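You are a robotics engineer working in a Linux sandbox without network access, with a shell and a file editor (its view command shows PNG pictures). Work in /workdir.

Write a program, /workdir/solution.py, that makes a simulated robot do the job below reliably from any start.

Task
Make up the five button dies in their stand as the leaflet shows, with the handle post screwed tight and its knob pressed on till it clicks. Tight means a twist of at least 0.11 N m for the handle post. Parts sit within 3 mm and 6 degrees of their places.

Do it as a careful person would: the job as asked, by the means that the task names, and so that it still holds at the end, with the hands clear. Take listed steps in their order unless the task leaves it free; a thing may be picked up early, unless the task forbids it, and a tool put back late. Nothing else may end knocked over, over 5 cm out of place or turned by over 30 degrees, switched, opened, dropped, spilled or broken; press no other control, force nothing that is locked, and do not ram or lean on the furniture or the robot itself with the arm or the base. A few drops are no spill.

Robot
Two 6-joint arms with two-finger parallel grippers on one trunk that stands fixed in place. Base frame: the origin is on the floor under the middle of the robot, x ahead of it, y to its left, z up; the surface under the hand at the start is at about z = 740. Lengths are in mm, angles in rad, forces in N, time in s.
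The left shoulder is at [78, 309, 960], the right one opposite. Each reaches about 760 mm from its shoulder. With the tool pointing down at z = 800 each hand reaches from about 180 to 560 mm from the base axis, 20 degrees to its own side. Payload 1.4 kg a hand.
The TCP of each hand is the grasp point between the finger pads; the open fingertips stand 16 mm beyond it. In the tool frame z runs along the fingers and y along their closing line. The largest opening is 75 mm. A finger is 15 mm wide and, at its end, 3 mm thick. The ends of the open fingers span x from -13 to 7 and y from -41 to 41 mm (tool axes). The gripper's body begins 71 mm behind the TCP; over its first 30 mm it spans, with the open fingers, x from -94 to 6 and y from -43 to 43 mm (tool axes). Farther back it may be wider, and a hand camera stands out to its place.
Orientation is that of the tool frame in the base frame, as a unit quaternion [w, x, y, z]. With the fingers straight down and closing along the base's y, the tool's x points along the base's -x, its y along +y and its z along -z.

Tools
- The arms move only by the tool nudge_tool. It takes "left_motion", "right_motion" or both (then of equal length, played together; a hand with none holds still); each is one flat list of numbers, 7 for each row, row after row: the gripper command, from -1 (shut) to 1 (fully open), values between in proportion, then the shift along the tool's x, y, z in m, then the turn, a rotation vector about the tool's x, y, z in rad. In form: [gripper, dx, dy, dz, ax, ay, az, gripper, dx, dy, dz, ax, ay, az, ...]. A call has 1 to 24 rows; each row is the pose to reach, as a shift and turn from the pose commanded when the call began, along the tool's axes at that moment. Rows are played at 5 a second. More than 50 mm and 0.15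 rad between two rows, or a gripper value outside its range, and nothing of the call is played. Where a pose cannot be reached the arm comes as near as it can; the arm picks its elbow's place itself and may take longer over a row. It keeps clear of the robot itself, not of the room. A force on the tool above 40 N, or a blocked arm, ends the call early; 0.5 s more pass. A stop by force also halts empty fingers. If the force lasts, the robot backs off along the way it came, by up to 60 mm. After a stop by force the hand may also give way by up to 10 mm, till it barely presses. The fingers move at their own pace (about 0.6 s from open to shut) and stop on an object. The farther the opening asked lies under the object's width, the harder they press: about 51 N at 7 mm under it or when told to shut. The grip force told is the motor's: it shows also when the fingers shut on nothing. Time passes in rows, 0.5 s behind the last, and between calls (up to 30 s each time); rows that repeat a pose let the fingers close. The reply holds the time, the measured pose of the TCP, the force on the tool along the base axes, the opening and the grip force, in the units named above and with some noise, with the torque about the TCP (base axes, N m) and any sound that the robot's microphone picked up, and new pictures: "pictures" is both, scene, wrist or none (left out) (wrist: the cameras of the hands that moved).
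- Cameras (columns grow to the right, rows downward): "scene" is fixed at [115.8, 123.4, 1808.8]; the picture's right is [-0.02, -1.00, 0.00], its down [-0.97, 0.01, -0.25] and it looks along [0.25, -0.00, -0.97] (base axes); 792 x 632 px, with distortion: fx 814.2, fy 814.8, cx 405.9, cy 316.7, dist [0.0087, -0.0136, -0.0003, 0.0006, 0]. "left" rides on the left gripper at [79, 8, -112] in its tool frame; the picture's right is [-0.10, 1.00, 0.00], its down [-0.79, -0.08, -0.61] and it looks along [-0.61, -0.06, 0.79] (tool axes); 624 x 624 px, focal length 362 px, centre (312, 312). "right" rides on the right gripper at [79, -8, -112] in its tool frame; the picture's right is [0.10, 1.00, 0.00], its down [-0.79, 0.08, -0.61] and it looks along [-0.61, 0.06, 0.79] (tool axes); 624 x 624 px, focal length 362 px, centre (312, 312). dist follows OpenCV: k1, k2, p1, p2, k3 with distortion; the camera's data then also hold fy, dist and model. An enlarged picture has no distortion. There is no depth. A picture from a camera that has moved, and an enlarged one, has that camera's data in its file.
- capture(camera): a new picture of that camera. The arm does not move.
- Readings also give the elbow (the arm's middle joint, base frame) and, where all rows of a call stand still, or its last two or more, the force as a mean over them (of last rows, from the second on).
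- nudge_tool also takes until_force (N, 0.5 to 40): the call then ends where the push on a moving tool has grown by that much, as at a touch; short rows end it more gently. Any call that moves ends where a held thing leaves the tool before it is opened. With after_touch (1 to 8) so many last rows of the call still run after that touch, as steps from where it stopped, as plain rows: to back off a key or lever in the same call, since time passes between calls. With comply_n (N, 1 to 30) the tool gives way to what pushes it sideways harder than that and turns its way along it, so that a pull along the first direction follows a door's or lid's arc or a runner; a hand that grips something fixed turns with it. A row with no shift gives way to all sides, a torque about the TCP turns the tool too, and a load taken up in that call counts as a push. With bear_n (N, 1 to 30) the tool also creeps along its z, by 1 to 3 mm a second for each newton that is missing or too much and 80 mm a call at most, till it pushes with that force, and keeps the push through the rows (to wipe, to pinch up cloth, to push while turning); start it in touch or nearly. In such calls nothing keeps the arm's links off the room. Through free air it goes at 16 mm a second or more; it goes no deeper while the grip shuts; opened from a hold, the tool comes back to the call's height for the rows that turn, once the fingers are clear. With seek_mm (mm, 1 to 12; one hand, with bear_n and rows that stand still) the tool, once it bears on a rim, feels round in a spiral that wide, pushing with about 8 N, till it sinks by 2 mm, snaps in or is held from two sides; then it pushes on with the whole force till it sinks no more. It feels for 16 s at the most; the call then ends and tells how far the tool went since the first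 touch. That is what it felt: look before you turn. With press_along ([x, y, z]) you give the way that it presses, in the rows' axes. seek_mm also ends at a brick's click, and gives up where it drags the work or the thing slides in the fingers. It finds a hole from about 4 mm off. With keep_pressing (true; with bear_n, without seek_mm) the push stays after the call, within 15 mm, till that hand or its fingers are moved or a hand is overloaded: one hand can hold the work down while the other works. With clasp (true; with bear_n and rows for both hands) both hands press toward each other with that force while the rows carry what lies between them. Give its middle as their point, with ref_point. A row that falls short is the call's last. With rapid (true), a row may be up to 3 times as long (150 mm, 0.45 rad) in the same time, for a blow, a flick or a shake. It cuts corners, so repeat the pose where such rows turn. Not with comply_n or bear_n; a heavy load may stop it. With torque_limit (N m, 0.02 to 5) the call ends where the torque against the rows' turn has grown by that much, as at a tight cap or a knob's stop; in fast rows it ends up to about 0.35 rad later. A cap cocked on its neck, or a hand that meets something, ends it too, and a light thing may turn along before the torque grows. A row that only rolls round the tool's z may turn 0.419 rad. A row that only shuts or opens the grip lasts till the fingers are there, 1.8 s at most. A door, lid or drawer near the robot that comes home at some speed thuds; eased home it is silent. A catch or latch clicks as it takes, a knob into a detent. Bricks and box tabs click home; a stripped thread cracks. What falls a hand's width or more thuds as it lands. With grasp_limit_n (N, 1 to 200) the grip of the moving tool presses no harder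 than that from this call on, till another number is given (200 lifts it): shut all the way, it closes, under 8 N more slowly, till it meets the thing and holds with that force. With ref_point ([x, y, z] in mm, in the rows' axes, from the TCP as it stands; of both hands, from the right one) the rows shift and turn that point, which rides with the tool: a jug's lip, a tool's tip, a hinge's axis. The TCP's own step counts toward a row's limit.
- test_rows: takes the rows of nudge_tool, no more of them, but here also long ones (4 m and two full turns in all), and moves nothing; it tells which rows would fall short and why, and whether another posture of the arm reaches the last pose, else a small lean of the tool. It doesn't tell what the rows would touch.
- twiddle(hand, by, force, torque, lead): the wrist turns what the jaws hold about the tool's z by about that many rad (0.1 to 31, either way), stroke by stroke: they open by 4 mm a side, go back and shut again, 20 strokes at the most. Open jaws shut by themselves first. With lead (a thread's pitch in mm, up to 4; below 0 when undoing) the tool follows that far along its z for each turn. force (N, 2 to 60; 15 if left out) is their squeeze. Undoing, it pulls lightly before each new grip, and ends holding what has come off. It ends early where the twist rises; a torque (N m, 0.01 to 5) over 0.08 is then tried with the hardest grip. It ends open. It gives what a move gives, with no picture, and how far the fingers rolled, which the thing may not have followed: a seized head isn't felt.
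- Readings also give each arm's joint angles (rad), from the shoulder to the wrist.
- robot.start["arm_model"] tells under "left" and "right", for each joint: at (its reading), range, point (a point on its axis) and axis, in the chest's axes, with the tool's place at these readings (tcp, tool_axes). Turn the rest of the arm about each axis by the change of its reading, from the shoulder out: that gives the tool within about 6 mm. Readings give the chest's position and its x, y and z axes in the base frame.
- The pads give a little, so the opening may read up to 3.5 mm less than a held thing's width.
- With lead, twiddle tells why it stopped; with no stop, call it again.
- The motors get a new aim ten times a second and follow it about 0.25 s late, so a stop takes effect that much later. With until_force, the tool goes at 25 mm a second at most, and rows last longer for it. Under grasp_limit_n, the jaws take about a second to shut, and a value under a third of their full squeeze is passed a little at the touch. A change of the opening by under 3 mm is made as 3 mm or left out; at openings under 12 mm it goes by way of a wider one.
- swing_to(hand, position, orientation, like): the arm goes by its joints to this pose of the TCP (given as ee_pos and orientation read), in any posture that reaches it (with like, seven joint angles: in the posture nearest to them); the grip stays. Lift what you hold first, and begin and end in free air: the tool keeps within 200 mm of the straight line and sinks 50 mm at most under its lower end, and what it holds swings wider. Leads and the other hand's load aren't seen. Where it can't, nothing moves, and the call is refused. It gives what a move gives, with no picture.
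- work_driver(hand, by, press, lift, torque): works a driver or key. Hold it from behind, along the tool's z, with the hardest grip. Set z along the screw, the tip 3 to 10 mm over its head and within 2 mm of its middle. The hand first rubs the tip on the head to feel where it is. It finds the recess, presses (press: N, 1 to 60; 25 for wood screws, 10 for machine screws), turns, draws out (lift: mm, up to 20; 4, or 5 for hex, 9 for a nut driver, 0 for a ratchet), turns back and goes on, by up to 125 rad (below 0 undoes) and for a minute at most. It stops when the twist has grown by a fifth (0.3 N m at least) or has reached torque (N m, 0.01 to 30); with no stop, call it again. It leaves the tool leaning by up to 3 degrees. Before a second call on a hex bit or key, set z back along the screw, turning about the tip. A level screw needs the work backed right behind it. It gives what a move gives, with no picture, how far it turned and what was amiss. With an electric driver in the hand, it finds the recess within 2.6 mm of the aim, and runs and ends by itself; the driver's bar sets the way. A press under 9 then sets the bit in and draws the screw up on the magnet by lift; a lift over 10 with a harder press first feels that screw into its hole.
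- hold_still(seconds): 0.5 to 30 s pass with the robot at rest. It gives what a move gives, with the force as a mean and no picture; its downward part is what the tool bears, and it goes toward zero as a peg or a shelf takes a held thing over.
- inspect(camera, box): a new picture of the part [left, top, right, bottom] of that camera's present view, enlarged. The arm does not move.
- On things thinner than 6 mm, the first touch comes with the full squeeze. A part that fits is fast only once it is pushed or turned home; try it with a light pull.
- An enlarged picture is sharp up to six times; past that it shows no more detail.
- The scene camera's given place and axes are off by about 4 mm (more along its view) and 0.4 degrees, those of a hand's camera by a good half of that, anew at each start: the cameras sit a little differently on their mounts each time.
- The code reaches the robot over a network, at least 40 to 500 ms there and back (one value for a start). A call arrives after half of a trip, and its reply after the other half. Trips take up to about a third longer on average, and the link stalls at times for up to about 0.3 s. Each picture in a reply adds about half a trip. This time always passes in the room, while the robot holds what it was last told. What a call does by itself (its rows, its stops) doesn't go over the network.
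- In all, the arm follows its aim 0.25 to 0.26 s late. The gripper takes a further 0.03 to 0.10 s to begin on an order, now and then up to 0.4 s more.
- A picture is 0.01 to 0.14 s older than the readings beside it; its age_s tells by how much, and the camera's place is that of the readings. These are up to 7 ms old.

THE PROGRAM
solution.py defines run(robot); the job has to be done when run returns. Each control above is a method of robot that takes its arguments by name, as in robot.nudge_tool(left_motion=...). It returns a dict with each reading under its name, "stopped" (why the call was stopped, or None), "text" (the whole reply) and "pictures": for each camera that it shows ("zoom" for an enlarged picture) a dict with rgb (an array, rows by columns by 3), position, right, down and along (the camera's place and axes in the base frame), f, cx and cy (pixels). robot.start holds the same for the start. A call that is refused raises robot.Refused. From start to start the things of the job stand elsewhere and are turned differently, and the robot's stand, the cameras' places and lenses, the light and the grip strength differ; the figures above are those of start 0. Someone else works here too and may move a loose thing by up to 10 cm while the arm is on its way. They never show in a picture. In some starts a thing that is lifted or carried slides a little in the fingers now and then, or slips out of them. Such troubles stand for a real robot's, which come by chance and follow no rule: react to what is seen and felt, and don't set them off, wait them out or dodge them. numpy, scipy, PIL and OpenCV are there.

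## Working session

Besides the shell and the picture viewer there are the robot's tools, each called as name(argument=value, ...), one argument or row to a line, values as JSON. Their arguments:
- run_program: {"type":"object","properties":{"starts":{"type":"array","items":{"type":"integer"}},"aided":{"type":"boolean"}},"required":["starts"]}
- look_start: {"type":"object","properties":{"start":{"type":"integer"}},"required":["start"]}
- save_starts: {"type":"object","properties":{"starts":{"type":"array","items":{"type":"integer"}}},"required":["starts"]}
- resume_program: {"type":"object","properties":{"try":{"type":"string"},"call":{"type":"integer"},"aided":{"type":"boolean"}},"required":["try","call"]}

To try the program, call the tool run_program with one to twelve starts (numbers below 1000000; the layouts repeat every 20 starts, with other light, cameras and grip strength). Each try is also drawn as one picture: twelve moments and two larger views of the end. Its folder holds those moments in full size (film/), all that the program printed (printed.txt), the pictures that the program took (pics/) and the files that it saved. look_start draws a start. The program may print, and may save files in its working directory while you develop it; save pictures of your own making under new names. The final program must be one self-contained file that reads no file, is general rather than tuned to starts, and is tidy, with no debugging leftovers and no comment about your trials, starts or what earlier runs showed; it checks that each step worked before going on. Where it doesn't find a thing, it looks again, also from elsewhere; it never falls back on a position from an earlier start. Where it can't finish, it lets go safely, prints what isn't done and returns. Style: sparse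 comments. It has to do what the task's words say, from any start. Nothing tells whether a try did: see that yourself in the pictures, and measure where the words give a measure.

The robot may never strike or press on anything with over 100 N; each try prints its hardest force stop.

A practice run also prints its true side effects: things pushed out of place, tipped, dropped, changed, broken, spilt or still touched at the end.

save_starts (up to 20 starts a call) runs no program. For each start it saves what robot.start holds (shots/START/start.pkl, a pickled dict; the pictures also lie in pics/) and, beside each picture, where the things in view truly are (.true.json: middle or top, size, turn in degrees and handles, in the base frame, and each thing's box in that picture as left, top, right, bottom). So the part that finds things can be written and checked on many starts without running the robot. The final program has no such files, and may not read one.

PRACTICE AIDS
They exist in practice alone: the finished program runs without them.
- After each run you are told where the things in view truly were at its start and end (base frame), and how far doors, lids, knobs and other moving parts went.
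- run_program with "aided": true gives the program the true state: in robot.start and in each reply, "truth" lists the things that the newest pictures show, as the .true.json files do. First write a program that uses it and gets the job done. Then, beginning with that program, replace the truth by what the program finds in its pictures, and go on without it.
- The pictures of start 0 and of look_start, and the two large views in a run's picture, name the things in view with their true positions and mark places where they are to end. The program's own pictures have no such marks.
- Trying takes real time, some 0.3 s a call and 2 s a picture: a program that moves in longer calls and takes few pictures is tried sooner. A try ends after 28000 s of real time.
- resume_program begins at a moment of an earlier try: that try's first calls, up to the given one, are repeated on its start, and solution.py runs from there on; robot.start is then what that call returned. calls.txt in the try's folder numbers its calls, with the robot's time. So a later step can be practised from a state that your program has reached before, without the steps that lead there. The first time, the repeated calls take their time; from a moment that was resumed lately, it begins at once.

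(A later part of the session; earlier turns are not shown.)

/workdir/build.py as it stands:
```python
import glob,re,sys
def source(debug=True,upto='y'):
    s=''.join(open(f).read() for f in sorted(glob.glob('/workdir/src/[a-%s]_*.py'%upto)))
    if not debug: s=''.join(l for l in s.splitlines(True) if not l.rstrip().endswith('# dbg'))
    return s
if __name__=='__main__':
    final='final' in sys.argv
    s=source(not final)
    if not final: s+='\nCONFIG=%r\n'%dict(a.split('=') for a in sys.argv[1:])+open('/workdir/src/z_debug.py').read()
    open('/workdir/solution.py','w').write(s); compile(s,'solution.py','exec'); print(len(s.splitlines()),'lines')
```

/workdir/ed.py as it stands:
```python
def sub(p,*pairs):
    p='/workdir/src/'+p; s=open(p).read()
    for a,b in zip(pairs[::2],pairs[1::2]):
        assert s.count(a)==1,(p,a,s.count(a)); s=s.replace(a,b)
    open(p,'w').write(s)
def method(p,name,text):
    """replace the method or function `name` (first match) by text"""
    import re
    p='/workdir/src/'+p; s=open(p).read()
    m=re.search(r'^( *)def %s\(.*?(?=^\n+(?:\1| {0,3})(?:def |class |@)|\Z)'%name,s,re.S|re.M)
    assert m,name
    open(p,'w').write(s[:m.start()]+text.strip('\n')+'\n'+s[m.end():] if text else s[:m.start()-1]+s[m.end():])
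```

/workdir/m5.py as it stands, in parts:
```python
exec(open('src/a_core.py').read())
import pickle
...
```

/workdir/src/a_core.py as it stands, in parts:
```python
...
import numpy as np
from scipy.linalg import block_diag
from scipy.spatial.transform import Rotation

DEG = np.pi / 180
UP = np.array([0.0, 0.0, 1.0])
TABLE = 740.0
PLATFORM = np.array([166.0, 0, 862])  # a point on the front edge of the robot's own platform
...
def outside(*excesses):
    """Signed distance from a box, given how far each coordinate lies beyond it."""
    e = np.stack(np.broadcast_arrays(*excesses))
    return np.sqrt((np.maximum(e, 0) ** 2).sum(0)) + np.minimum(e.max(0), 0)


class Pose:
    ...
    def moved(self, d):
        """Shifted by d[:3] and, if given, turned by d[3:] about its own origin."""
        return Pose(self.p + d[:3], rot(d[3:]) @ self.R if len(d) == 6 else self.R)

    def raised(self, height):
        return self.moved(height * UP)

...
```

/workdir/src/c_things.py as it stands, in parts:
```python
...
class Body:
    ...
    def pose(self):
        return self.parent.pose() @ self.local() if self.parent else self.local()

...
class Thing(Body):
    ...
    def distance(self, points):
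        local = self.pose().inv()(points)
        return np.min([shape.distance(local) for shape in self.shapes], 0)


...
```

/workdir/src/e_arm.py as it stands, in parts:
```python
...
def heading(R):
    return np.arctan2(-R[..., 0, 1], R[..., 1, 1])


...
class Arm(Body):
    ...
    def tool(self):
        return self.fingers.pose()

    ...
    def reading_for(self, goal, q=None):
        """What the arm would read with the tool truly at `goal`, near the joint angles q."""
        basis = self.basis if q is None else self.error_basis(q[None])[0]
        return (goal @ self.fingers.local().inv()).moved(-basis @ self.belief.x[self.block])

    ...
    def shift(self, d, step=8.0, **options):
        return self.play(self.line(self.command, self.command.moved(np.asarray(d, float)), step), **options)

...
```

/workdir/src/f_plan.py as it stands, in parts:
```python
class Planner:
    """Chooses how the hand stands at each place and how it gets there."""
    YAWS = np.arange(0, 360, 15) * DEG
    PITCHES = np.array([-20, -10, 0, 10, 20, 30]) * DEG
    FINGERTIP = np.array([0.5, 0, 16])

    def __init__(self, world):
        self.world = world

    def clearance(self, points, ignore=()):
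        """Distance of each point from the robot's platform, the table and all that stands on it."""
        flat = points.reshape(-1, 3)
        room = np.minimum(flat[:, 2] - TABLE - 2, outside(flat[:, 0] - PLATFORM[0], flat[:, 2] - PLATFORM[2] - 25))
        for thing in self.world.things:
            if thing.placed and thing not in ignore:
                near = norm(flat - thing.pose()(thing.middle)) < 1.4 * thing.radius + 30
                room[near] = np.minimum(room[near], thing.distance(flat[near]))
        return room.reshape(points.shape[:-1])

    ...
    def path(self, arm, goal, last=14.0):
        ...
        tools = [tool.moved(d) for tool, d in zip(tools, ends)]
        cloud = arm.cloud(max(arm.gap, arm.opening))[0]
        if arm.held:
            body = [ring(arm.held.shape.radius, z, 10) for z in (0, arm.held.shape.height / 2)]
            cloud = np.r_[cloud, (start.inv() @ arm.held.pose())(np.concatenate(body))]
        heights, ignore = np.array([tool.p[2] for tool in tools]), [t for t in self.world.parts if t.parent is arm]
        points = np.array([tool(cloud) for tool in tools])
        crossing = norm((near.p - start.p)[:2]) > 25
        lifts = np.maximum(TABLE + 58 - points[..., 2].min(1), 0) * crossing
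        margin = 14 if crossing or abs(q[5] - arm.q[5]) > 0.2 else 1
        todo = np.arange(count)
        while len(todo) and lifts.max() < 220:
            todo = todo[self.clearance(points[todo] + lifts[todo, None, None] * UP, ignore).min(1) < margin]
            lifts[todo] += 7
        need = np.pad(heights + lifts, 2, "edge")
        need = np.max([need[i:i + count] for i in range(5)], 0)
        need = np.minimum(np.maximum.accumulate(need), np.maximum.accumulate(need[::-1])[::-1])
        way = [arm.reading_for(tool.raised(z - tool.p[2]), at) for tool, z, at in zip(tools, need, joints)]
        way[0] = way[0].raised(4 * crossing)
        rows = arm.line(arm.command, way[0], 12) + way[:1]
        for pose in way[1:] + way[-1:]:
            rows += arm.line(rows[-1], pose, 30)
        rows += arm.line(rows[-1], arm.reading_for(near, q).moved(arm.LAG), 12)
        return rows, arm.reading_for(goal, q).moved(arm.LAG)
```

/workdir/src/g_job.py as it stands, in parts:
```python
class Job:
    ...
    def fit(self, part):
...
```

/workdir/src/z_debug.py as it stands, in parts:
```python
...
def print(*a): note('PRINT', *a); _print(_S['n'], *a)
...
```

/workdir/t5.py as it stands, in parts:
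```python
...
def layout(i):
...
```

View /workdir/v/a.png

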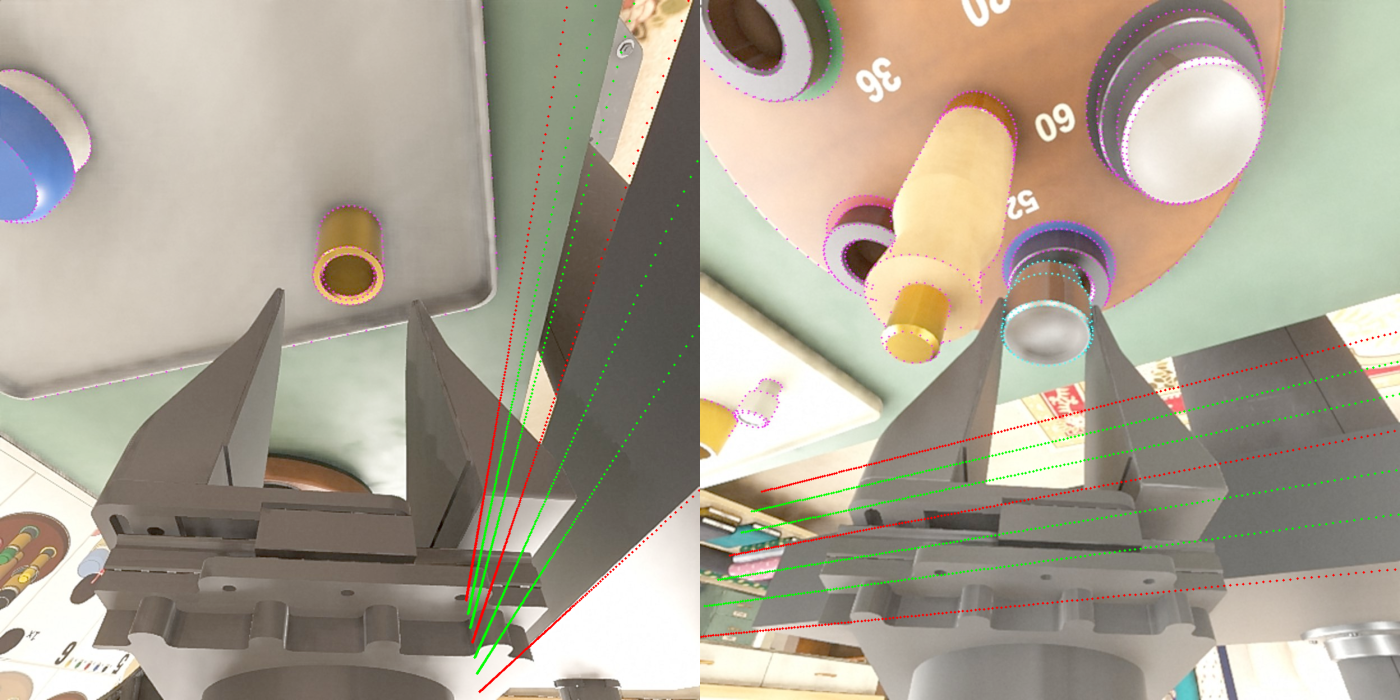

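```bash
cd /workdir && python3 - <<'E'
from ed import *
sub('f_plan.py','outside(flat[:, 0] - PLATFORM[0], flat[:, 2] - PLATFORM[2] - 25))','outside(*(flat - PLATFORM).T[::2]))',
'''        lifts = np.maximum(TABLE + 58 - points[..., 2].min(1), 0) * crossing
''','''        shifts = np.outer(np.maximum(TABLE + 58 - points[..., 2].min(1), 0) * crossing, UP)
''',
'''        while len(todo) and lifts.max() < 220:
            todo = todo[self.clearance(points[todo] + lifts[todo, None, None] * UP, ignore).min(1) < margin]
            lifts[todo] += 7
        need = np.pad(heights + lifts, 2, "edge")
        need = np.max([need[i:i + count] for i in range(5)], 0)
        need = np.minimum(np.maximum.accumulate(need), np.maximum.accumulate(need[::-1])[::-1])
        way = [arm.reading_for(tool.raised(z - tool.p[2]), at) for tool, z, at in zip(tools, need, joints)]
''','''        while len(todo) and shifts.max() < 220:
            todo = todo[self.clearance(points[todo] + shifts[todo, None], ignore).min(1) < margin]
            ahead, _, above = (points[todo] + shifts[todo, None] - PLATFORM).T
            beside = ((ahead < margin) & (above < np.minimum(ahead, 0))).any(0)
            shifts[todo] += np.where(beside[:, None], (4, 0, 0), (0, 0, 7))
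        need = maximum_filter1d(heights + shifts[:, 2], 5)
        shifts[:, 2] = np.minimum(np.maximum.accumulate(need), np.maximum.accumulate(need[::-1])[::-1]) - heights
        way = [arm.reading_for(tool.moved(shift), at) for tool, shift, at in zip(tools, shifts, joints)]
''','PITCHES = np.array([-20, -10, 0, 10, 20, 30]) * DEG','PITCHES = np.array([-20, -10, 0, 10, 20, 30]) * DEG')
sub('a_core.py','from scipy.linalg import block_diag\n','from scipy.linalg import block_diag\nfrom scipy.ndimage import maximum_filter1d\n')
E
(python3 t5.py "range(0,10)" > /tmp/a.txt 2>&1 & python3 t5.py "range(10,20)" > /tmp/b.txt 2>&1; wait); cat /tmp/a.txt /tmp/b.txt | cut -c1-260
```

```text
0 [375. 142.] sim 892 cpu 26 post:r10*(4) stroke 3.6 a1:r10*(4) p1:r10*(4) p4:r10*(4) knob:r10*(4)
1 [365.  30.] sim 769 cpu 13 stroke 3.6
2 [341. 228.] sim 783 cpu 19 post:r10*(4) stroke 3.6 a1:r20(4) s2:l20(4) p4:r10*(4) knob:r10*(4)
3 [278. 159.] sim 791 cpu 24 post:r10*(4) stroke 3.6 a1:r10*(6) a4:l-10(4) s0:l-10(6) s1:l-10*(7) s4:l-10(4) knob:r-10*(5)
4 [373. 104.] sim 844 cpu 20 post:r10*(4) stroke 3.6 a3:r10*(4) s2:r10*(5) knob:r20(4)
5 [339. 171.] sim 734 cpu 19 post:r10*(4) stroke 3.6 a1:r20(4) p4:r10*(4) knob:l20(4)
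6 [425. 116.] sim 886 cpu 23 post:r10*(4) stroke 3.6 a1:r20(5) s0:r10*(4) p1:r20(4) p4:r10*(4) knob:r10*(4)
7 [439.  61.] sim 961 cpu 26 post:r10*(5) stroke 3.6 a1:r10*(5) s0:r20(5) s2:r10*(6) p1:r10*(4) knob:r10*(5)
8 [348. 165.] sim 877 cpu 28 post:r10*(4) stroke 3.6 a1:r10*(4) s2:r10*(4) p1:r10*(4) knob:r10*(4)
9 [321. 194.] sim 941 cpu 35 post:r10*(4) stroke 3.6 a1:r10*(6) a4:l-10(4) s0:r-10*(6) s1:l-10*(5) s4:r-10*(5) p4:r10*(4) knob:r-10*(5)
10 [429. 112.] sim 894 cpu 23 post:r10*(4) stroke 3.6 a1:r20(4) s2:r10*(5) p1:r20(4) p4:r10*(5) knob:r10*(4)
11 [400. 178.] sim 815 cpu 22 post:r10*(4) stroke 3.6 a1:r10*(4) s2:r10*(4) p1:l29(5) knob:r10*(4)
12 [462.  67.] sim 923 cpu 24 post:r10*(6) stroke 3.6 a3:r10*(6) a4:l20(4) s2:r20*(6) s4:r29(5) p4:r29(5) knob:r10*(6)
13 [419.  72.] sim 963 cpu 23 post:r10*(6) stroke 3.6 a1:r10*(5) s0:r20(4) s2:r20*(6) p1:r10*(4) knob:r10*(5)
14 [474.  79.] sim 920 cpu 24 post:r29*(7) stroke 3.6 a0:l20(4) a1:r29(7) a3:r20(4) s0:r10*(6) s0:l20(4) s1:l20(5) s2:r20(4) s4:l20(4) p0:l20(4) p1:r29(6) p4:r20*(5) knob:r10*(6)
   REACH post right -0.0 [ 300. -147. 1030.] [0.49 0.21 1.39 1.54 1.56 0.49]
15 [283. 197.] sim 798 cpu 25 post:r10*(4) stroke 3.6 a1:r10*(7) a1:l10(4) s0:l-10(5) s1:l-10*(7) s4:l-10(4) knob:r-10*(5)
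16 [453.  36.] sim 858 cpu 25 post:r20*(7) stroke 3.6 a0:l20(4) a3:r10*(5) s0:r29(6) s1:l20(4) s4:l29(6) p0:l29(5) p4:r10*(6) knob:r20(5)
17 [354.  43.] sim 769 cpu 15 stroke 3.6 s0:r-10(4)
18 [296. 193.] sim 782 cpu 23 post:r10*(4) stroke 3.6 a1:r10*(4) p4:r10*(4)
19 [293. 144.] sim 788 cpu 21 post:r10*(4) stroke 3.6 a1:r10*(4) a4:l0(4) s0:l20(4) p1:r20(4) p4:r20(4) knob:r20(4)
```

```bash
cd /workdir && cat > /tmp/q.py <<'E'
import sys; sys.path.insert(0,'/workdir')
import t5,numpy as np
m=t5.m; job=t5.layout(15); w=job.world; t5.cur='post'; t5.cur_part=w.parts[0]
m.note=lambda *a:0
path=m.Planner.path
def p(s,arm,goal,last=14.):
    rows,end=path(s,arm,goal,last); print(arm.side,arm.tool().p.round(),goal.p.round(),'zmax',max(r.p[2] for r in rows).round(),len(rows), np.round(m.heading(arm.tool().R),2),np.round(m.heading(goal.R),2))
    cloud=arm.cloud(75)[0]
    for g in (arm.tool(),goal):
        print('   ',[(t.name,t.distance(g(cloud)).min().round()) for t in w.things if t.placed and t.distance(g(cloud)).min()<15])
    return rows,end
m.Planner.path=p
job.lower=lambda arm,depth:arm.shift(-depth*m.UP)
job.screw=lambda *a:sys.exit()
print(w.leaflet.pose().p, w.parts[0].pose().p)
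job.fit(w.parts[0])
E
python3 /tmp/q.py
```

```text
[476.05 174.57 740.  ] [ 397.91 -141.    744.  ]
left [263. 462. 967.] [282. 487. 940.] zmax 971.0 13 -0.0 0.7
    []
    []
right [ 300. -147. 1026.] [ 395. -140.  874.] zmax 1030.0 17 0.0 0.52
    []
    []
   REACH post right -0.0 [ 300. -147. 1030.] [0.49 0.21 1.39 1.54 1.56 0.49]
right [ 396. -142.  792.] [242.  54. 804.] zmax 850.0 27 0.52 1.31
    [('post', np.float64(13.0))]
    []
right [244.  53. 872.] [ 282. -486.  940.] zmax 954.0 39 1.31 -0.7
    []
    []
left [282. 487. 940.] [247.  56. 870.] zmax 944.0 32 0.7 -1.05
    []
    []
```

```bash
cd /workdir && python3 build.py on=1 && rm -rf runs/00[0-9]_*/pics runs/01[0-4]_*/pics
```

```text
1541 lines
```

run_program(
  starts=[11,12,13,14,15,16,17,19,9,3],
)

```text
start 11: the program ran to its end; ended at 1146 s after 500 calls; force stops 0; side effects: none; picture: runs/020_start11/film.png
truly, at the start (base frame, mm): die stand middle [400.0, 178.0, 759.0], turned -6.0 degrees; smallest anvil middle [293.0, 398.0, 758.0], turned -89.0 degrees; smallest brass sleeve middle [302.0, -65.0, 759.0], turned -91.0 degrees; yellow plunger middle [485.0, -215.0, 762.0], turned -91.0 degrees; small anvil middle [394.0, -66.0, 758.0], turned -91.0 degrees; small brass sleeve middle [383.0, 473.0, 759.0], turned -89.0 degrees; green plunger middle [474.0, 549.0, 762.0], turned -89.0 degrees; medium anvil middle [385.0, 399.0, 758.0], turned -89.0 degrees; medium brass sleeve middle [486.0, -67.0, 759.0], turned -91.0 degrees; red plunger middle [382.0, 547.0, 762.0], turned -89.0 degrees; large anvil middle [393.0, -214.0, 758.0], turned -91.0 degrees; large brass sleeve middle [292.0, 472.0, 759.0], turned -89.0 degrees; blue plunger middle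 [394.0, -140.0, 762.0], turned -91.0 degrees; largest anvil middle [475.0, 475.0, 758.0], turned -89.0 degrees; largest brass sleeve middle [302.0, -139.0, 759.0], turned -91.0 degrees; black plunger middle [477.0, 401.0, 762.0], turned -89.0 degrees
truly, at the end (base frame, mm): die stand middle [400.0, 178.0, 759.0], turned -6.0 degrees; smallest brass sleeve middle [356.0, 131.0, 793.0], turned -135.0 degrees; yellow plunger middle [357.0, 131.0, 813.0], turned -44.0 degrees; small brass sleeve middle [431.0, 122.0, 793.0], turned -135.0 degrees; green plunger middle [430.0, 121.0, 813.0], turned -150.0 degrees; medium brass sleeve middle [462.0, 190.0, 793.0], turned -16.0 degrees; red plunger middle [462.0, 190.0, 813.0], turned -149.0 degrees; large brass sleeve middle [406.0, 241.0, 793.0], turned -105.0 degrees; blue plunger middle [406.0, 240.0, 813.0], turned -30.0 degrees; largest brass sleeve middle [341.0, 203.0, 793.0], turned -45.0 degrees; black plunger middle [341.0, 203.0, 813.0], turned -119.0 degrees; handle post middle [400.0, 178.0, 814.0], turned -15.0 degrees; handle knob middle [400.0, 178.0, 867.0], turned -30.0 degrees; cream die tray middle [384.0, 473.0, 746.0], turned -89.0 degrees; grey die tray middle [394.0, -140.0, 746.0], turned -91.0 degrees

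start 12: the program ran to its end; ended at 933 s after 321 calls; force stops 0; side effects: none; picture: runs/020_start12/film.png
truly, at the start (base frame, mm): die stand middle [462.0, 67.0, 759.0], turned 82.0 degrees; smallest anvil middle [351.0, 293.0, 758.0], turned -90.0 degrees; smallest brass sleeve middle [360.0, -186.0, 759.0], turned -89.0 degrees; yellow plunger middle [547.0, -330.0, 762.0], turned -89.0 degrees; small anvil middle [452.0, -184.0, 758.0], turned -89.0 degrees; small brass sleeve middle [443.0, 367.0, 759.0], turned -90.0 degrees; green plunger middle [534.0, 441.0, 762.0], turned -90.0 degrees; medium anvil middle [443.0, 293.0, 758.0], turned -90.0 degrees; medium brass sleeve middle [544.0, -182.0, 759.0], turned -89.0 degrees; red plunger middle [442.0, 441.0, 762.0], turned -90.0 degrees; large anvil middle [455.0, -332.0, 758.0], turned -89.0 degrees; large brass sleeve middle [351.0, 367.0, 759.0], turned -90.0 degrees; blue plunger middle [454.0, -258.0, 762.0], turned -89.0 degrees; largest anvil middle [535.0, 367.0, 758.0], turned -90.0 degrees; largest brass sleeve middle [362.0, -260.0, 759.0], turned -89.0 degrees; black plunger middle [535.0, 293.0, 762.0], turned -90.0 degrees
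truly, at the end (base frame, mm): die stand middle [462.0, 67.0, 759.0], turned 82.0 degrees; smallest anvil middle [351.0, 293.0, 758.0], turned -90.0 degrees; smallest brass sleeve middle [360.0, -186.0, 759.0], turned -89.0 degrees; yellow plunger middle [547.0, -330.0, 762.0], turned -89.0 degrees; small anvil middle [452.0, -184.0, 758.0], turned -89.0 degrees; small brass sleeve middle [443.0, 367.0, 759.0], turned -90.0 degrees; green plunger middle [534.0, 441.0, 762.0], turned -90.0 degrees; medium anvil middle [443.0, 293.0, 758.0], turned -90.0 degrees; medium brass sleeve middle [544.0, -182.0, 759.0], turned -89.0 degrees; red plunger middle [442.0, 441.0, 762.0], turned -90.0 degrees; large anvil middle [455.0, -332.0, 758.0], turned -89.0 degrees; large brass sleeve middle [351.0, 367.0, 759.0], turned -90.0 degrees; blue plunger middle [454.0, -258.0, 762.0], turned -89.0 degrees; largest anvil middle [535.0, 367.0, 758.0], turned -90.0 degrees; largest brass sleeve middle [362.0, -260.0, 759.0], turned -89.0 degrees; black plunger middle [535.0, 293.0, 762.0], turned -90.0 degrees
321 Not finished: not found: green anvil

start 13: the program ran to its end; ended at 1316 s after 561 calls; force stops 0; side effects: none; picture: runs/020_start13/film.png
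truly, at the start (base frame, mm): die stand middle [419.0, 72.0, 759.0], turned -18.0 degrees; smallest anvil middle [367.0, 356.0, 758.0], turned -83.0 degrees; smallest brass sleeve middle [366.0, -155.0, 759.0], turned -95.0 degrees; yellow plunger middle [538.0, -317.0, 762.0], turned -95.0 degrees; small anvil middle [458.0, -162.0, 758.0], turned -95.0 degrees; small brass sleeve middle [449.0, 441.0, 759.0], turned -83.0 degrees; green plunger middle [532.0, 525.0, 762.0], turned -83.0 degrees; medium anvil middle [458.0, 367.0, 758.0], turned -83.0 degrees; medium brass sleeve middle [550.0, -170.0, 759.0], turned -95.0 degrees; red plunger middle [440.0, 514.0, 762.0], turned -83.0 degrees; large anvil middle [446.0, -310.0, 758.0], turned -95.0 degrees; large brass sleeve middle [358.0, 429.0, 759.0], turned -83.0 degrees; blue plunger middle [452.0, -236.0, 762.0], turned -95.0 degrees; largest anvil middle [540.0, 452.0, 758.0], turned -83.0 degrees; largest brass sleeve middle [360.0, -229.0, 759.0], turned -95.0 degrees; black plunger middle [549.0, 378.0, 762.0], turned -83.0 degrees
truly, at the end (base frame, mm): die stand middle [419.0, 72.0, 759.0], turned -18.0 degrees; smallest anvil middle [367.0, 34.0, 780.0], turned 142.0 degrees; smallest brass sleeve middle [367.0, 35.0, 793.0], turned -79.0 degrees; yellow plunger middle [367.0, 35.0, 812.0], turned -78.0 degrees; small brass sleeve middle [438.0, 12.0, 793.0], turned -143.0 degrees; green plunger middle [438.0, 12.0, 813.0], turned -158.0 degrees; medium brass sleeve middle [482.0, 72.0, 793.0], turned -48.0 degrees; red plunger middle [482.0, 72.0, 813.0], turned -143.0 degrees; large brass sleeve middle [438.0, 133.0, 793.0], turned -68.0 degrees; blue plunger middle [438.0, 133.0, 813.0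], turned -49.0 degrees; largest brass sleeve middle [367.0, 110.0, 793.0], turned -49.0 degrees; black plunger middle [367.0, 109.0, 813.0], turned -129.0 degrees; handle post middle [419.0, 72.0, 814.0], turned -80.0 degrees; handle knob middle [419.0, 72.0, 867.0], turned -32.0 degrees; cream die tray middle [449.0, 441.0, 746.0], turned -83.0 degrees; grey die tray middle [452.0, -236.0, 746.0], turned -95.0 degrees

start 14: the program ran to its end; ended at 492 s after 208 calls; force stops 0; side effects: die anvil is still touched; picture: runs/020_start14/film.png
truly, at the start (base frame, mm): die stand middle [474.0, 79.0, 759.0], turned -131.0 degrees; smallest anvil middle [401.0, 289.0, 758.0], turned -89.0 degrees; smallest brass sleeve middle [389.0, -130.0, 759.0], turned -90.0 degrees; yellow plunger middle [574.0, -276.0, 762.0], turned -90.0 degrees; small anvil middle [481.0, -129.0, 758.0], turned -90.0 degrees; small brass sleeve middle [492.0, 365.0, 759.0], turned -89.0 degrees; green plunger middle [582.0, 441.0, 762.0], turned -89.0 degrees; medium anvil middle [493.0, 291.0, 758.0], turned -89.0 degrees; medium brass sleeve middle [573.0, -128.0, 759.0], turned -90.0 degrees; red plunger middle [490.0, 439.0, 762.0], turned -89.0 degrees; large anvil middle [482.0, -277.0, 758.0], turned -90.0 degrees; large brass sleeve middle [400.0, 363.0, 759.0], turned -89.0 degrees; blue plunger middle [482.0, -203.0, 762.0], turned -90.0 degrees; largest anvil middle [584.0, 367.0, 758.0], turned -89.0 degrees; largest brass sleeve middle [390.0, -204.0, 759.0], turned -90.0 degrees; black plunger middle [585.0, 293.0, 762.0], turned -89.0 degrees
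truly, at the end (base frame, mm): die stand middle [474.0, 79.0, 759.0], turned -131.0 degrees; smallest anvil middle [401.0, 289.0, 758.0], turned -89.0 degrees; smallest brass sleeve middle [389.0, -130.0, 759.0], turned -90.0 degrees; yellow plunger middle [574.0, -276.0, 762.0], turned -90.0 degrees; small anvil middle [481.0, -129.0, 758.0], turned -90.0 degrees; small brass sleeve middle [492.0, 365.0, 759.0], turned -89.0 degrees; green plunger middle [582.0, 441.0, 762.0], turned -89.0 degrees; medium anvil middle [470.0, 48.0, 889.0], turned -173.0 degrees; red plunger middle [490.0, 439.0, 762.0], turned -89.0 degrees; large anvil middle [522.0, 37.0, 780.0], turned -41.0 degrees; large brass sleeve middle [400.0, 363.0, 759.0], turned -89.0 degrees; blue plunger middle [482.0, -203.0, 762.0], turned -90.0 degrees; largest anvil middle [529.0, 112.0, 780.0], turned -87.0 degrees; largest brass sleeve middle [390.0, -204.0, 759.0], turned -90.0 degrees; black plunger middle [585.0, 293.0, 762.0], turned -89.0 degrees; handle post middle [474.0, 79.0, 814.0], turned -44.0 degrees
153 the black anvil slipped out of the fingers
207 the left arm was stopped: out of reach
207 FAILED red anvil still held
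208 Not finished: still held

start 15: the program ran to its end; ended at 587 s after 224 calls; force stops 0; side effects: die anvil is still touched; picture: runs/020_start15/film.png
truly, at the start (base frame, mm): die stand middle [283.0, 197.0, 759.0], turned 68.0 degrees; smallest anvil middle [211.0, 449.0, 758.0], turned -81.0 degrees; smallest brass sleeve middle [217.0, -59.0, 759.0], turned -92.0 degrees; yellow plunger middle [395.0, -214.0, 762.0], turned -92.0 degrees; small anvil middle [309.0, -63.0, 758.0], turned -92.0 degrees; small brass sleeve middle [290.0, 537.0, 759.0], turned -81.0 degrees; green plunger middle [369.0, 625.0, 762.0], turned -81.0 degrees; medium anvil middle [302.0, 464.0, 758.0], turned -81.0 degrees; medium brass sleeve middle [400.0, -66.0, 759.0], turned -92.0 degrees; red plunger middle [278.0, 610.0, 762.0], turned -81.0 degrees; large anvil middle [303.0, -211.0, 758.0], turned -92.0 degrees; large brass sleeve middle [199.0, 522.0, 759.0], turned -81.0 degrees; blue plunger middle [306.0, -137.0, 762.0], turned -92.0 degrees; largest anvil middle [381.0, 552.0, 758.0], turned -81.0 degrees; largest brass sleeve middle [214.0, -133.0, 759.0], turned -92.0 degrees; black plunger middle [392.0, 479.0, 762.0], turned -81.0 degrees
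truly, at the end (base frame, mm): die stand middle [283.0, 197.0, 759.0], turned 68.0 degrees; smallest anvil middle [211.0, 449.0, 758.0], turned -81.0 degrees; smallest brass sleeve middle [217.0, -59.0, 759.0], turned -92.0 degrees; yellow plunger middle [395.0, -214.0, 762.0], turned -92.0 degrees; small anvil middle [309.0, -63.0, 758.0], turned -92.0 degrees; small brass sleeve middle [290.0, 537.0, 759.0], turned -81.0 degrees; green plunger middle [369.0, 625.0, 762.0], turned -81.0 degrees; medium anvil middle [302.0, 464.0, 758.0], turned -81.0 degrees; medium brass sleeve middle [400.0, -66.0, 759.0], turned -92.0 degrees; red plunger middle [278.0, 610.0, 762.0], turned -81.0 degrees; large anvil middle [224.0, 223.0, 860.0], turned -32.0 degrees; large brass sleeve middle [199.0, 522.0, 759.0], turned -81.0 degrees; blue plunger middle [306.0, -137.0, 762.0], turned -92.0 degrees; largest brass sleeve middle [214.0, -133.0, 759.0], turned -92.0 degrees; black plunger middle [392.0, 479.0, 762.0], turned -81.0 degrees; handle knob middle [211.0, -207.0, 759.0], turned -92.0 degrees
223 the left arm was stopped: out of reach
223 FAILED blue anvil still held
224 Not finished: still held

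start 16: the program ran to its end; ended at 1328 s after 576 calls; force stops 0; side effects: none; picture: runs/020_start16/film.png
truly, at the start (base frame, mm): die stand middle [453.0, 36.0, 759.0], turned 170.0 degrees; smallest anvil middle [353.0, 219.0, 758.0], turned -88.0 degrees; smallest brass sleeve middle [361.0, -187.0, 759.0], turned -95.0 degrees; yellow plunger middle [533.0, -349.0, 762.0], turned -95.0 degrees; small anvil middle [453.0, -194.0, 758.0], turned -95.0 degrees; small brass sleeve middle [442.0, 296.0, 759.0], turned -88.0 degrees; green plunger middle [532.0, 373.0, 762.0], turned -88.0 degrees; medium anvil middle [445.0, 222.0, 758.0], turned -88.0 degrees; medium brass sleeve middle [545.0, -201.0, 759.0], turned -95.0 degrees; red plunger middle [440.0, 370.0, 762.0], turned -88.0 degrees; large anvil middle [441.0, -341.0, 758.0], turned -95.0 degrees; large brass sleeve middle [351.0, 293.0, 759.0], turned -88.0 degrees; blue plunger middle [447.0, -268.0, 762.0], turned -95.0 degrees; largest anvil middle [534.0, 299.0, 758.0], turned -88.0 degrees; largest brass sleeve middle [355.0, -260.0, 759.0], turned -95.0 degrees; black plunger middle [537.0, 225.0, 762.0], turned -88.0 degrees
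truly, at the end (base frame, mm): die stand middle [453.0, 37.0, 759.0], turned 170.0 degrees; smallest brass sleeve middle [498.0, 81.0, 793.0], turned 11.0 degrees; yellow plunger middle [498.0, 81.0, 813.0], turned -50.0 degrees; small brass sleeve middle [424.0, 94.0, 793.0], turned -148.0 degrees; green plunger middle [424.0, 94.0, 812.0], turned -148.0 degrees; medium brass sleeve middle [389.0, 27.0, 793.0], turned -94.0 degrees; red plunger middle [389.0, 27.0, 813.0], turned -178.0 degrees; large brass sleeve middle [442.0, -27.0, 793.0], turned -163.0 degrees; blue plunger middle [442.0, -26.0, 813.0], turned -19.0 degrees; largest brass sleeve middle [508.0, 7.0, 793.0], turned -19.0 degrees; black plunger middle [509.0, 7.0, 813.0], turned -119.0 degrees; handle post middle [453.0, 37.0, 814.0], turned -125.0 degrees; handle knob middle [453.0, 37.0, 867.0], turned -21.0 degrees; cream die tray middle [442.0, 296.0, 746.0], turned -88.0 degrees; grey die tray middle [447.0, -268.0, 746.0], turned -94.0 degrees

start 17: the program ran to its end; ended at 1147 s after 474 calls; force stops 0; side effects: none; picture: runs/020_start17/film.png
truly, at the start (base frame, mm): die stand middle [354.0, 43.0, 759.0], turned -12.0 degrees; smallest anvil middle [231.0, 301.0, 758.0], turned -91.0 degrees; smallest brass sleeve middle [230.0, -220.0, 759.0], turned -90.0 degrees; yellow plunger middle [414.0, -369.0, 762.0], turned -90.0 degrees; small anvil middle [322.0, -220.0, 758.0], turned -90.0 degrees; small brass sleeve middle [324.0, 372.0, 759.0], turned -91.0 degrees; green plunger middle [418.0, 444.0, 762.0], turned -91.0 degrees; medium anvil middle [323.0, 299.0, 758.0], turned -91.0 degrees; medium brass sleeve middle [414.0, -221.0,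 759.0], turned -90.0 degrees; red plunger middle [326.0, 446.0, 762.0], turned -91.0 degrees; large anvil middle [322.0, -368.0, 758.0], turned -90.0 degrees; large brass sleeve middle [232.0, 375.0, 759.0], turned -91.0 degrees; blue plunger middle [322.0, -294.0, 762.0], turned -90.0 degrees; largest anvil middle [416.0, 370.0, 758.0], turned -91.0 degrees; largest brass sleeve middle [230.0, -294.0, 759.0], turned -90.0 degrees; black plunger middle [415.0, 296.0, 762.0], turned -91.0 degrees
truly, at the end (base frame, mm): die stand middle [354.0, 42.0, 759.0], turned -12.0 degrees; smallest anvil middle [306.0, -1.0, 780.0], turned -106.0 degrees; smallest brass sleeve middle [306.0, -1.0, 793.0], turned -135.0 degrees; yellow plunger middle [306.0, -1.0, 812.0], turned -30.0 degrees; small brass sleeve middle [379.0, -16.0, 793.0], turned -150.0 degrees; green plunger middle [379.0, -16.0, 813.0], turned -151.0 degrees; medium brass sleeve middle [417.0, 49.0, 793.0], turned -75.0 degrees; red plunger middle [417.0, 49.0, 812.0], turned -152.0 degrees; large brass sleeve middle [367.0, 104.0, 793.0], turned -136.0 degrees; blue plunger middle [367.0, 104.0, 813.0], turned -76.0 degrees; largest brass sleeve middle [299.0, 74.0, 793.0], turned 45.0 degrees; black plunger middle [298.0, 74.0, 813.0], turned -121.0 degrees; handle post middle [354.0, 42.0, 814.0], turned 15.0 degrees; handle knob middle [354.0, 42.0, 867.0], turned 90.0 degrees; cream die tray middle [324.0, 372.0, 746.0], turned -91.0 degrees; grey die tray middle [322.0, -294.0, 746.0], turned -90.0 degrees

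start 19: the program ran to its end; ended at 1372 s after 507 calls; force stops 0; side effects: none; picture: runs/020_start19/film.png
truly, at the start (base frame, mm): die stand middle [293.0, 144.0, 759.0], turned -97.0 degrees; smallest anvil middle [242.0, 331.0, 758.0], turned -93.0 degrees; smallest brass sleeve middle [233.0, -125.0, 759.0], turned -87.0 degrees; yellow plunger middle [425.0, -263.0, 762.0], turned -87.0 degrees; small anvil middle [325.0, -120.0, 758.0], turned -87.0 degrees; small brass sleeve middle [337.0, 400.0, 759.0], turned -93.0 degrees; green plunger middle [433.0, 470.0, 762.0], turned -93.0 degrees; medium anvil middle [334.0, 327.0, 758.0], turned -93.0 degrees; medium brass sleeve middle [417.0, -115.0, 759.0], turned -87.0 degrees; red plunger middle [341.0, 474.0, 762.0], turned -93.0 degrees; large anvil middle [333.0, -268.0, 758.0], turned -87.0 degrees; large brass sleeve middle [246.0, 404.0, 759.0], turned -93.0 degrees; blue plunger middle [329.0, -194.0, 762.0], turned -87.0 degrees; largest anvil middle [429.0, 396.0, 758.0], turned -93.0 degrees; largest brass sleeve middle [237.0, -199.0, 759.0], turned -87.0 degrees; black plunger middle [426.0, 323.0, 762.0], turned -93.0 degrees
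truly, at the end (base frame, mm): die stand middle [293.0, 144.0, 759.0], turned -97.0 degrees; smallest anvil middle [247.0, 188.0, 780.0], turned -93.0 degrees; smallest brass sleeve middle [247.0, 187.0, 793.0], turned -42.0 degrees; yellow plunger middle [247.0, 187.0, 813.0], turned -57.0 degrees; small brass sleeve middle [237.0, 114.0, 793.0], turned -153.0 degrees; green plunger middle [237.0, 113.0, 813.0], turned -169.0 degrees; medium brass sleeve middle [305.0, 81.0, 793.0], turned -12.0 degrees; red plunger middle [305.0, 82.0, 813.0], turned -169.0 degrees; large brass sleeve middle [357.0, 136.0, 793.0], turned 162.0 degrees; blue plunger middle [357.0, 136.0, 813.0], turned -56.0 degrees; largest brass sleeve middle [321.0, 201.0, 793.0], turned 4.0 degrees; black plunger middle [321.0, 201.0, 813.0], turned -80.0 degrees; handle post middle [293.0, 144.0, 814.0], turned -28.0 degrees; handle knob middle [293.0, 144.0, 867.0], turned -131.0 degrees; cream die tray middle [338.0, 400.0, 746.0], turned -93.0 degrees; grey die tray middle [329.0, -194.0, 746.0], turned -87.0 degrees

start 9: the program ran to its end; ended at 1072 s after 427 calls; force stops 0; side effects: none; picture: runs/020_start9/film.png
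truly, at the start (base frame, mm): die stand middle [321.0, 194.0, 759.0], turned 84.0 degrees; smallest anvil middle [205.0, 381.0, 758.0], turned -93.0 degrees; smallest brass sleeve middle [180.0, -90.0, 759.0], turned -88.0 degrees; yellow plunger middle [370.0, -231.0, 762.0], turned -88.0 degrees; small anvil middle [272.0, -86.0, 758.0], turned -88.0 degrees; small brass sleeve middle [301.0, 450.0, 759.0], turned -93.0 degrees; green plunger middle [397.0, 519.0, 762.0], turned -93.0 degrees; medium anvil middle [297.0, 376.0, 758.0], turned -93.0 degrees; medium brass sleeve middle [364.0, -83.0, 759.0], turned -88.0 degrees; red plunger middle [305.0, 524.0, 762.0], turned -93.0 degrees; large anvil middle [278.0, -234.0, 758.0], turned -88.0 degrees; large brass sleeve middle [209.0, 455.0, 759.0], turned -93.0 degrees; blue plunger middle [275.0, -160.0, 762.0], turned -88.0 degrees; largest anvil middle [393.0, 445.0, 758.0], turned -93.0 degrees; largest brass sleeve middle [183.0, -164.0, 759.0], turned -88.0 degrees; black plunger middle [389.0, 371.0, 762.0], turned -93.0 degrees
truly, at the end (base frame, mm): die stand middle [321.0, 194.0, 759.0], turned 84.0 degrees; smallest anvil middle [368.0, 150.0, 780.0], turned -108.0 degrees; smallest brass sleeve middle [180.0, -90.0, 759.0], turned -88.0 degrees; yellow plunger middle [370.0, -231.0, 762.0], turned -88.0 degrees; small anvil middle [376.0, 225.0, 780.0], turned -28.0 degrees; small brass sleeve middle [376.0, 224.0, 793.0], turned -153.0 degrees; green plunger middle [397.0, 519.0, 762.0], turned -93.0 degrees; medium anvil middle [308.0, 256.0, 780.0], turned -47.0 degrees; medium brass sleeve middle [308.0, 256.0, 793.0], turned 17.0 degrees; red plunger middle [305.0, 524.0, 762.0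], turned -93.0 degrees; large anvil middle [257.0, 201.0, 780.0], turned -28.0 degrees; large brass sleeve middle [257.0, 201.0, 793.0], turned -48.0 degrees; blue plunger middle [275.0, -160.0, 762.0], turned -88.0 degrees; largest anvil middle [294.0, 135.0, 780.0], turned 147.0 degrees; largest brass sleeve middle [183.0, -164.0, 759.0], turned -88.0 degrees; black plunger middle [389.0, 371.0, 762.0], turned -93.0 degrees
258 the black sleeve is not where it was
264 the black sleeve is not where it was
270 the black sleeve is not where it was
276 the black sleeve is not where it was
282 the black sleeve is not where it was
288 the black sleeve is not where it was
294 the black sleeve is not where it was
300 the black sleeve is not where it was
300 FAILED black sleeve the black sleeve could not be fitted
384 the yellow sleeve is not where it was
390 the yellow sleeve is not where it was
396 the yellow sleeve is not where it was
402 the yellow sleeve is not where it was
408 the yellow sleeve is not where it was
414 the yellow sleeve is not where it was
420 the yellow sleeve is not where it was
426 the yellow sleeve is not where it was
426 FAILED yellow sleeve the yellow sleeve could not be fitted
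427 Not finished: the yellow sleeve could not be fitted

start 3: the program ran to its end; ended at 1231 s after 513 calls; force stops 0; side effects: none; picture: runs/020_start3/film.png
truly, at the start (base frame, mm): die stand middle [278.0, 159.0, 759.0], turned 62.0 degrees; smallest anvil middle [207.0, 427.0, 758.0], turned -93.0 degrees; smallest brass sleeve middle [206.0, -47.0, 759.0], turned -96.0 degrees; yellow plunger middle [372.0, -215.0, 762.0], turned -96.0 degrees; small anvil middle [297.0, -57.0, 758.0], turned -96.0 degrees; small brass sleeve middle [303.0, 496.0, 759.0], turned -93.0 degrees; green plunger middle [398.0, 565.0, 762.0], turned -93.0 degrees; medium anvil middle [298.0, 422.0, 758.0], turned -93.0 degrees; medium brass sleeve middle [389.0, -68.0, 759.0], turned -96.0 degrees; red plunger middle [307.0, 570.0, 762.0], turned -93.0 degrees; large anvil middle [281.0, -204.0, 758.0], turned -96.0 degrees; large brass sleeve middle [211.0, 501.0, 759.0], turned -93.0 degrees; blue plunger middle [289.0, -131.0, 762.0], turned -96.0 degrees; largest anvil middle [394.0, 491.0, 758.0], turned -93.0 degrees; largest brass sleeve middle [198.0, -121.0, 759.0], turned -96.0 degrees; black plunger middle [390.0, 417.0, 762.0], turned -93.0 degrees
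truly, at the end (base frame, mm): die stand middle [278.0, 159.0, 759.0], turned 62.0 degrees; smallest brass sleeve middle [305.0, 100.0, 793.0], turned -141.0 degrees; yellow plunger middle [306.0, 100.0, 813.0], turned -82.0 degrees; small brass sleeve middle [340.0, 167.0, 793.0], turned -153.0 degrees; green plunger middle [340.0, 167.0, 813.0], turned -153.0 degrees; medium brass sleeve middle [289.0, 222.0, 793.0], turned -141.0 degrees; red plunger middle [288.0, 222.0, 812.0], turned -153.0 degrees; large brass sleeve middle [221.0, 188.0, 793.0], turned -167.0 degrees; blue plunger middle [220.0, 188.0, 813.0], turned -66.0 degrees; largest brass sleeve middle [231.0, 114.0, 793.0], turned 173.0 degrees; black plunger middle [231.0, 114.0, 813.0], turned 147.0 degrees; handle post middle [278.0, 159.0, 814.0], turned -38.0 degrees; handle knob middle [189.0, -194.0, 759.0], turned -96.0 degrees; cream die tray middle [303.0, 496.0, 746.0], turned -93.0 degrees; grey die tray middle [289.0, -131.0, 746.0], turned -96.0 degrees
447 the knob is not where it was
473 the knob is not where it was
479 the knob is not where it was
485 the knob is not where it was
491 the knob is not where it was
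497 the knob is not where it was
503 the knob is not where it was
509 the knob is not where it was
509 FAILED knob the knob could not be fitted
```

```bash
cd /workdir; echo 12; head -40 runs/020_start12/notes.txt | cut -c1-200; echo 14; grep -n -A14 -B12 SLIP runs/020_start14/notes.txt | cut -c1-220; tail -12 runs/020_start14/notes.txt | cut -c1-330
```

```text
12
   0 look scene stand:80 leaflet:39 tray:90 tray:84
   0 look fingers fingers:90 [ 1.3 -0.8  1.4] [ 0.  -0.  -0.1]
   0 look fingers fingers:91 [-4.1 -2.9  6. ] [ 0.1  0.  -0.1]
   2 went left 10 lag [ 1.   -0.54 -2.16] off [-1.    0.54 -0.34]
   4 went right 12 lag [-0.25 -1.51 -1.91] off [ 0.26  1.53 -0.59]
   5 look right stand:80/0.4 tray:74 +knob:91 +s2:85 +p1:79 +s4:76 +post:77 +s0:62 +a4:58 +a1:60 [ 0.4  1.2 10.7] [-0.7  0.1  1.2]
   7 went right 11 lag [ 0.26 -1.19 -1.27] off [ 0.07  1.17 -1.4 ]
   8 look right stand:87/0.0 tray:73/0.5 post:80 a1:62 a4:50 s2:86 p1:74 +p4:80 [-2.3  0.5 -3.1] [ 0.  -0.3 -0.2]
  11 went right 25 lag [-0.63 -0.75 -1.27] off [ 1.31  0.32 -0.8 ]
  14 went left 32 lag [ 0.84 -0.09 -0.33] off [-0.84  0.08 -2.17]
  15 look left stand:83 a1:68/0.6 a4:37 p1:84 [4.8 6.9 1.5] [ 0.7  0.6 -0.7]
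  17 went left 23 lag [ 0.72 -1.01 -2.21] off [-0.83  0.87 -0.35]
  18 look left stand:91/0.1 tray:88 +s3:79 +s1:50 +a0:77 +p3:73 +a2:68 +p2:71 [1.4 0.1 3.4] [-0.7  0.2 -0.2]
  20 went left 11 lag [ 0.42 -0.71 -3.63] off [-0.49  0.6   0.81]
  21 look left tray:84/0.5 a0:71 a2:65 s3:78 p2:72 p3:77 +p0:78 [-0.5  0.1  1.8] [-0.1  0.   0. ]
  23 went left 14 lag [ 0.55 -0.08 -2.24] off [-0.41  0.04 -1.02]
  24 look left stand:81/0.5 tray:69 a0:75 a2:71 s1:79 s3:75 p0:79 p2:77 [-0.1  0.1  1.4] [0.2 0.1 0.1]
  26 went left 11 lag [-0.01 -0.24 -3.06] off [0.08 0.24 0.17]
  27 look left tray:86 a0:72/0.3 a2:72 s1:82 s3:83 p0:71 p2:75 p3:69 [-0.   0.1 -0.9] [-0.2 -0.4 -0.2]
  29 went left 15 lag [ 0.73 -0.86 -4.35] off [-0.68  0.74  1.9 ]
  30 look left stand:92/0.1 tray:82/0.5 a0:72 a2:66 s3:76 p0:70 p2:71 p3:75 [ 0.5 -0.2  0.7] [0.1 0.2 0. ]
  32 went left 11 lag [ 1.1  -0.73 -1.55] off [-1.22  0.79 -1.08]
  33 look left tray:86/0.5 a0:70 a2:66/0.5 s3:77 p0:73 p2:65 p3:74 [0.3 0.4 0.8] [-0.1  0.  -0. ]
  35 went left 20 lag [ 0.28 -0.77 -1.94] off [-0.56  0.7  -1.11]
  37 went right 17 lag [-0.26 -1.47 -2.37] off [ 0.62  1.41 -0.08]
  38 look right stand:94/0.0 tray:72 post:86/0.5 a1:58 a4:53 s0:80 s4:80 p1:86 p4:74 knob:89 [-0.1 -0.8  0.7] [ 0.2 -0.1  0.1]
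  40 went right 11 lag [ 0.07 -1.35 -1.93] off [ 0.25  1.53 -0.68]
  41 look right stand:72 tray:83 a1:55 a4:51 s0:81 s2:85 s4:81 p1:76 p4:75 knob:85 [-1.5  0.5 -0.1] [-0.2 -0.2 -0.2]
  43 went right 15 lag [ 0.3  -0.41 -1.51] off [ 0.49  0.5  -0.93]
  44 look right tray:76/0.5 post:79 a1:61 a4:45 s2:83 p1:72 p4:75 [ 0.7  0.1 -0.6] [0.1 0.2 0. ]
  46 went right 11 lag [ 0.98 -0.4   1.9 ] off [-0.74  0.44 -4.17]
  47 look right stand:86/0.1 tray:73/0.5 post:81 a1:73/0.3 a4:49 s2:86 p1:70 p4:81 [-0.4 -0.4 -0.3] [-0.1 -0.  -0.1]
  50 went right 27 lag [-0.51 -0.88 -1.35] off [ 0.79  0.89 -0.73]
  53 went left 29 lag [ 0.03  0.5  -2.96] off [-0.09 -0.58  0.29]
  54 look left stand:85/0.4 [-0.   2.4 -1.3] [ 0.1 -0.4 -0.2]
  56 went left 16 lag [-0.64 -0.82 -3.49] off [0.71 0.46 1.22]
  57 look left stand:82 a2:50/0.2 s0:83 s4:80 [ 0.7 -0.3  0.2] [ 0.1  0.  -0. ]
  59 went left 11 lag [-0.24 -0.46 -2.95] off [0.09 0.5  0.4 ]
  60 look left stand:82 tray:79/0.2 post:74 s2:84 p0:78/0.2 p4:71 [-1.2  0.1 -0.8] [ 0.2  0.  -0. ]
  62 went left 21 lag [ 0.59 -0.3  -2.83] off [-0.2   0.32  0.64]
14
97- 138 twist [0.16 0.04 0.31] -4.27
98- 143 look left stand:82 tray:86/0.3 post:79 a3:60 s2:87 p1:90/0.2 p4:84 [ 4.   0.6 -1.8] [-0.2  0.1  0.1]
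99- 143 seated? post [-0.05  0.25  0.36] 0.09 0.79
100- 143 ===== black anvil sim 341 real 412 cpu 30
101- 143 route black anvil left 5.60 20.00 None [5.63  inf 7.4  7.43 7.38 7.55 7.59]
102- 146 went left 26 lag [-0.72 -0.09 -3.2 ] off [-1.71 -0.65  1.79]
103- 147 look left tray:90/0.3 a0:71 s3:91/0.2 p0:78 p2:84/0.3 p3:72 [ 4.   5.  -2.7] [-0.4  0.4  0.2]
104- 148 at grasp off [-0.49 -0.78  0.91] lag [ 0.27 -0.17 -2.11]
105- 149 gap 36.90 38.00
106- 150 look left tray:81/0.2 a0:69 s3:79/0.5 p0:75 p2:51/0.2 p3:66 [-0.9  0.   0.1] [-0.2 -0.2 -0. ]
107- 150 in hand [-0.24 -0.08 16.8 ] [-0.34  0.   -0.94]
108- 151    text nudge_tool stopped in row 6 (left hand): the held thing left the tool; the commanded pose is now the measured one
109: 151 SLIP black anvil [589.37 356.04 740.  ] [583.58 354.66 831.02]
110- 153 PRINT the black anvil slipped out of the fingers
111- 155 went left 12 lag [ 1.06 -1.58  1.22] off [-1.58  0.62 -3.17]
112- 156 look left tray:93/0.5 a2:70 s3:74 p0:79 p2:79 p3:74 +a0:79 [-0.6  0.5  1.1] [-0.2 -0.   0.1]
113- 156 route black anvil left 4.90 20.00 None [4.94  inf]
114- 158 went left 12 lag [-3.18  0.7  -9.95] off [ 3.05 -1.54  7.57]
115- 159 look left tray:89/0.3 a0:73 s3:88/0.4 p0:79 p2:77/0.4 p3:76 [ 0.9  0.8 -1.1] [-0.2  0.1  0.1]
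116- 160 at grasp off [-0.66 -0.35 -1.28] lag [-2.49  0.91 -8.75]
117- 161 gap 36.80 38.00
118- 162 look left tray:82/0.2 a0:70 a2:43/0.3 s3:81 p0:74 p2:66/0.3 p3:72 [-0.7 -0.9  0.2] [ 0.1 -0.   0. ]
119- 162 in hand [-1.84 -0.11 14.22] [-0.34  0.01 -0.94]
120- 165 went left 26 lag [ 2.93 -0.73 -2.12] off [-3.04  0.27 -0.29]
121- 166 look left stand:78/0.4 tray:78/0.2 post:79 a0:72 p0:66 [0.3 0.3 1. ] [-0.3 -0.1 -0.2]
122- 166 in hand [-1.9  -0.08 14.2 ] [-0.33  0.01 -0.94]
123- 168 look left stand:79/0.4 tray:78/0.2 post:79 a0:75 p0:66 [ 0.1  0.1 -0.1] [ 0.  0. -0.]
 198 went right 42 lag [-0.18 -2.79 -1.5 ] off [1.   2.61 0.51]
 201 went left 25 lag [-2.43  1.35 -8.06] off [ 2.36 -1.58  5.65]
 202 look left stand:77/0.1 tray:81/0.2 a2:76 s1:97/0.1 s3:81 p0:80 p2:63/0.3 p3:73 [-1.2 -0.2  0.2] [-0.1 -0.2 -0.1]
 203 at grasp off [ 0.82  0.53 -0.32] lag [-3.08  0.88 -7.95]
 204 gap 26.80 28.00
 205 look left stand:84/0.0 tray:52/0.1 a2:70 a4:64/0.2 s1:88/0.2 s3:84 p0:74/0.5 p3:74/0.5 [-0.  -0.2  0. ] [ 0.1 -0.1 -0. ]
 205 in hand [ 1.6  -0.16 14.67] [-0.18  0.01 -0.98]
 207    text nudge_tool left hand out of reach, approached as far as the arm can: row 3 (row 3: joint 4 at its end (1 is at the shoulder); short by 16.0 mm and 0.087 rad)
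 207 PRINT the left arm was stopped: out of reach
 207 PRINT FAILED red anvil still held
 208 PRINT Not finished: still held
 208 END sim 492 real 569 cpu 42 rss 1014
```

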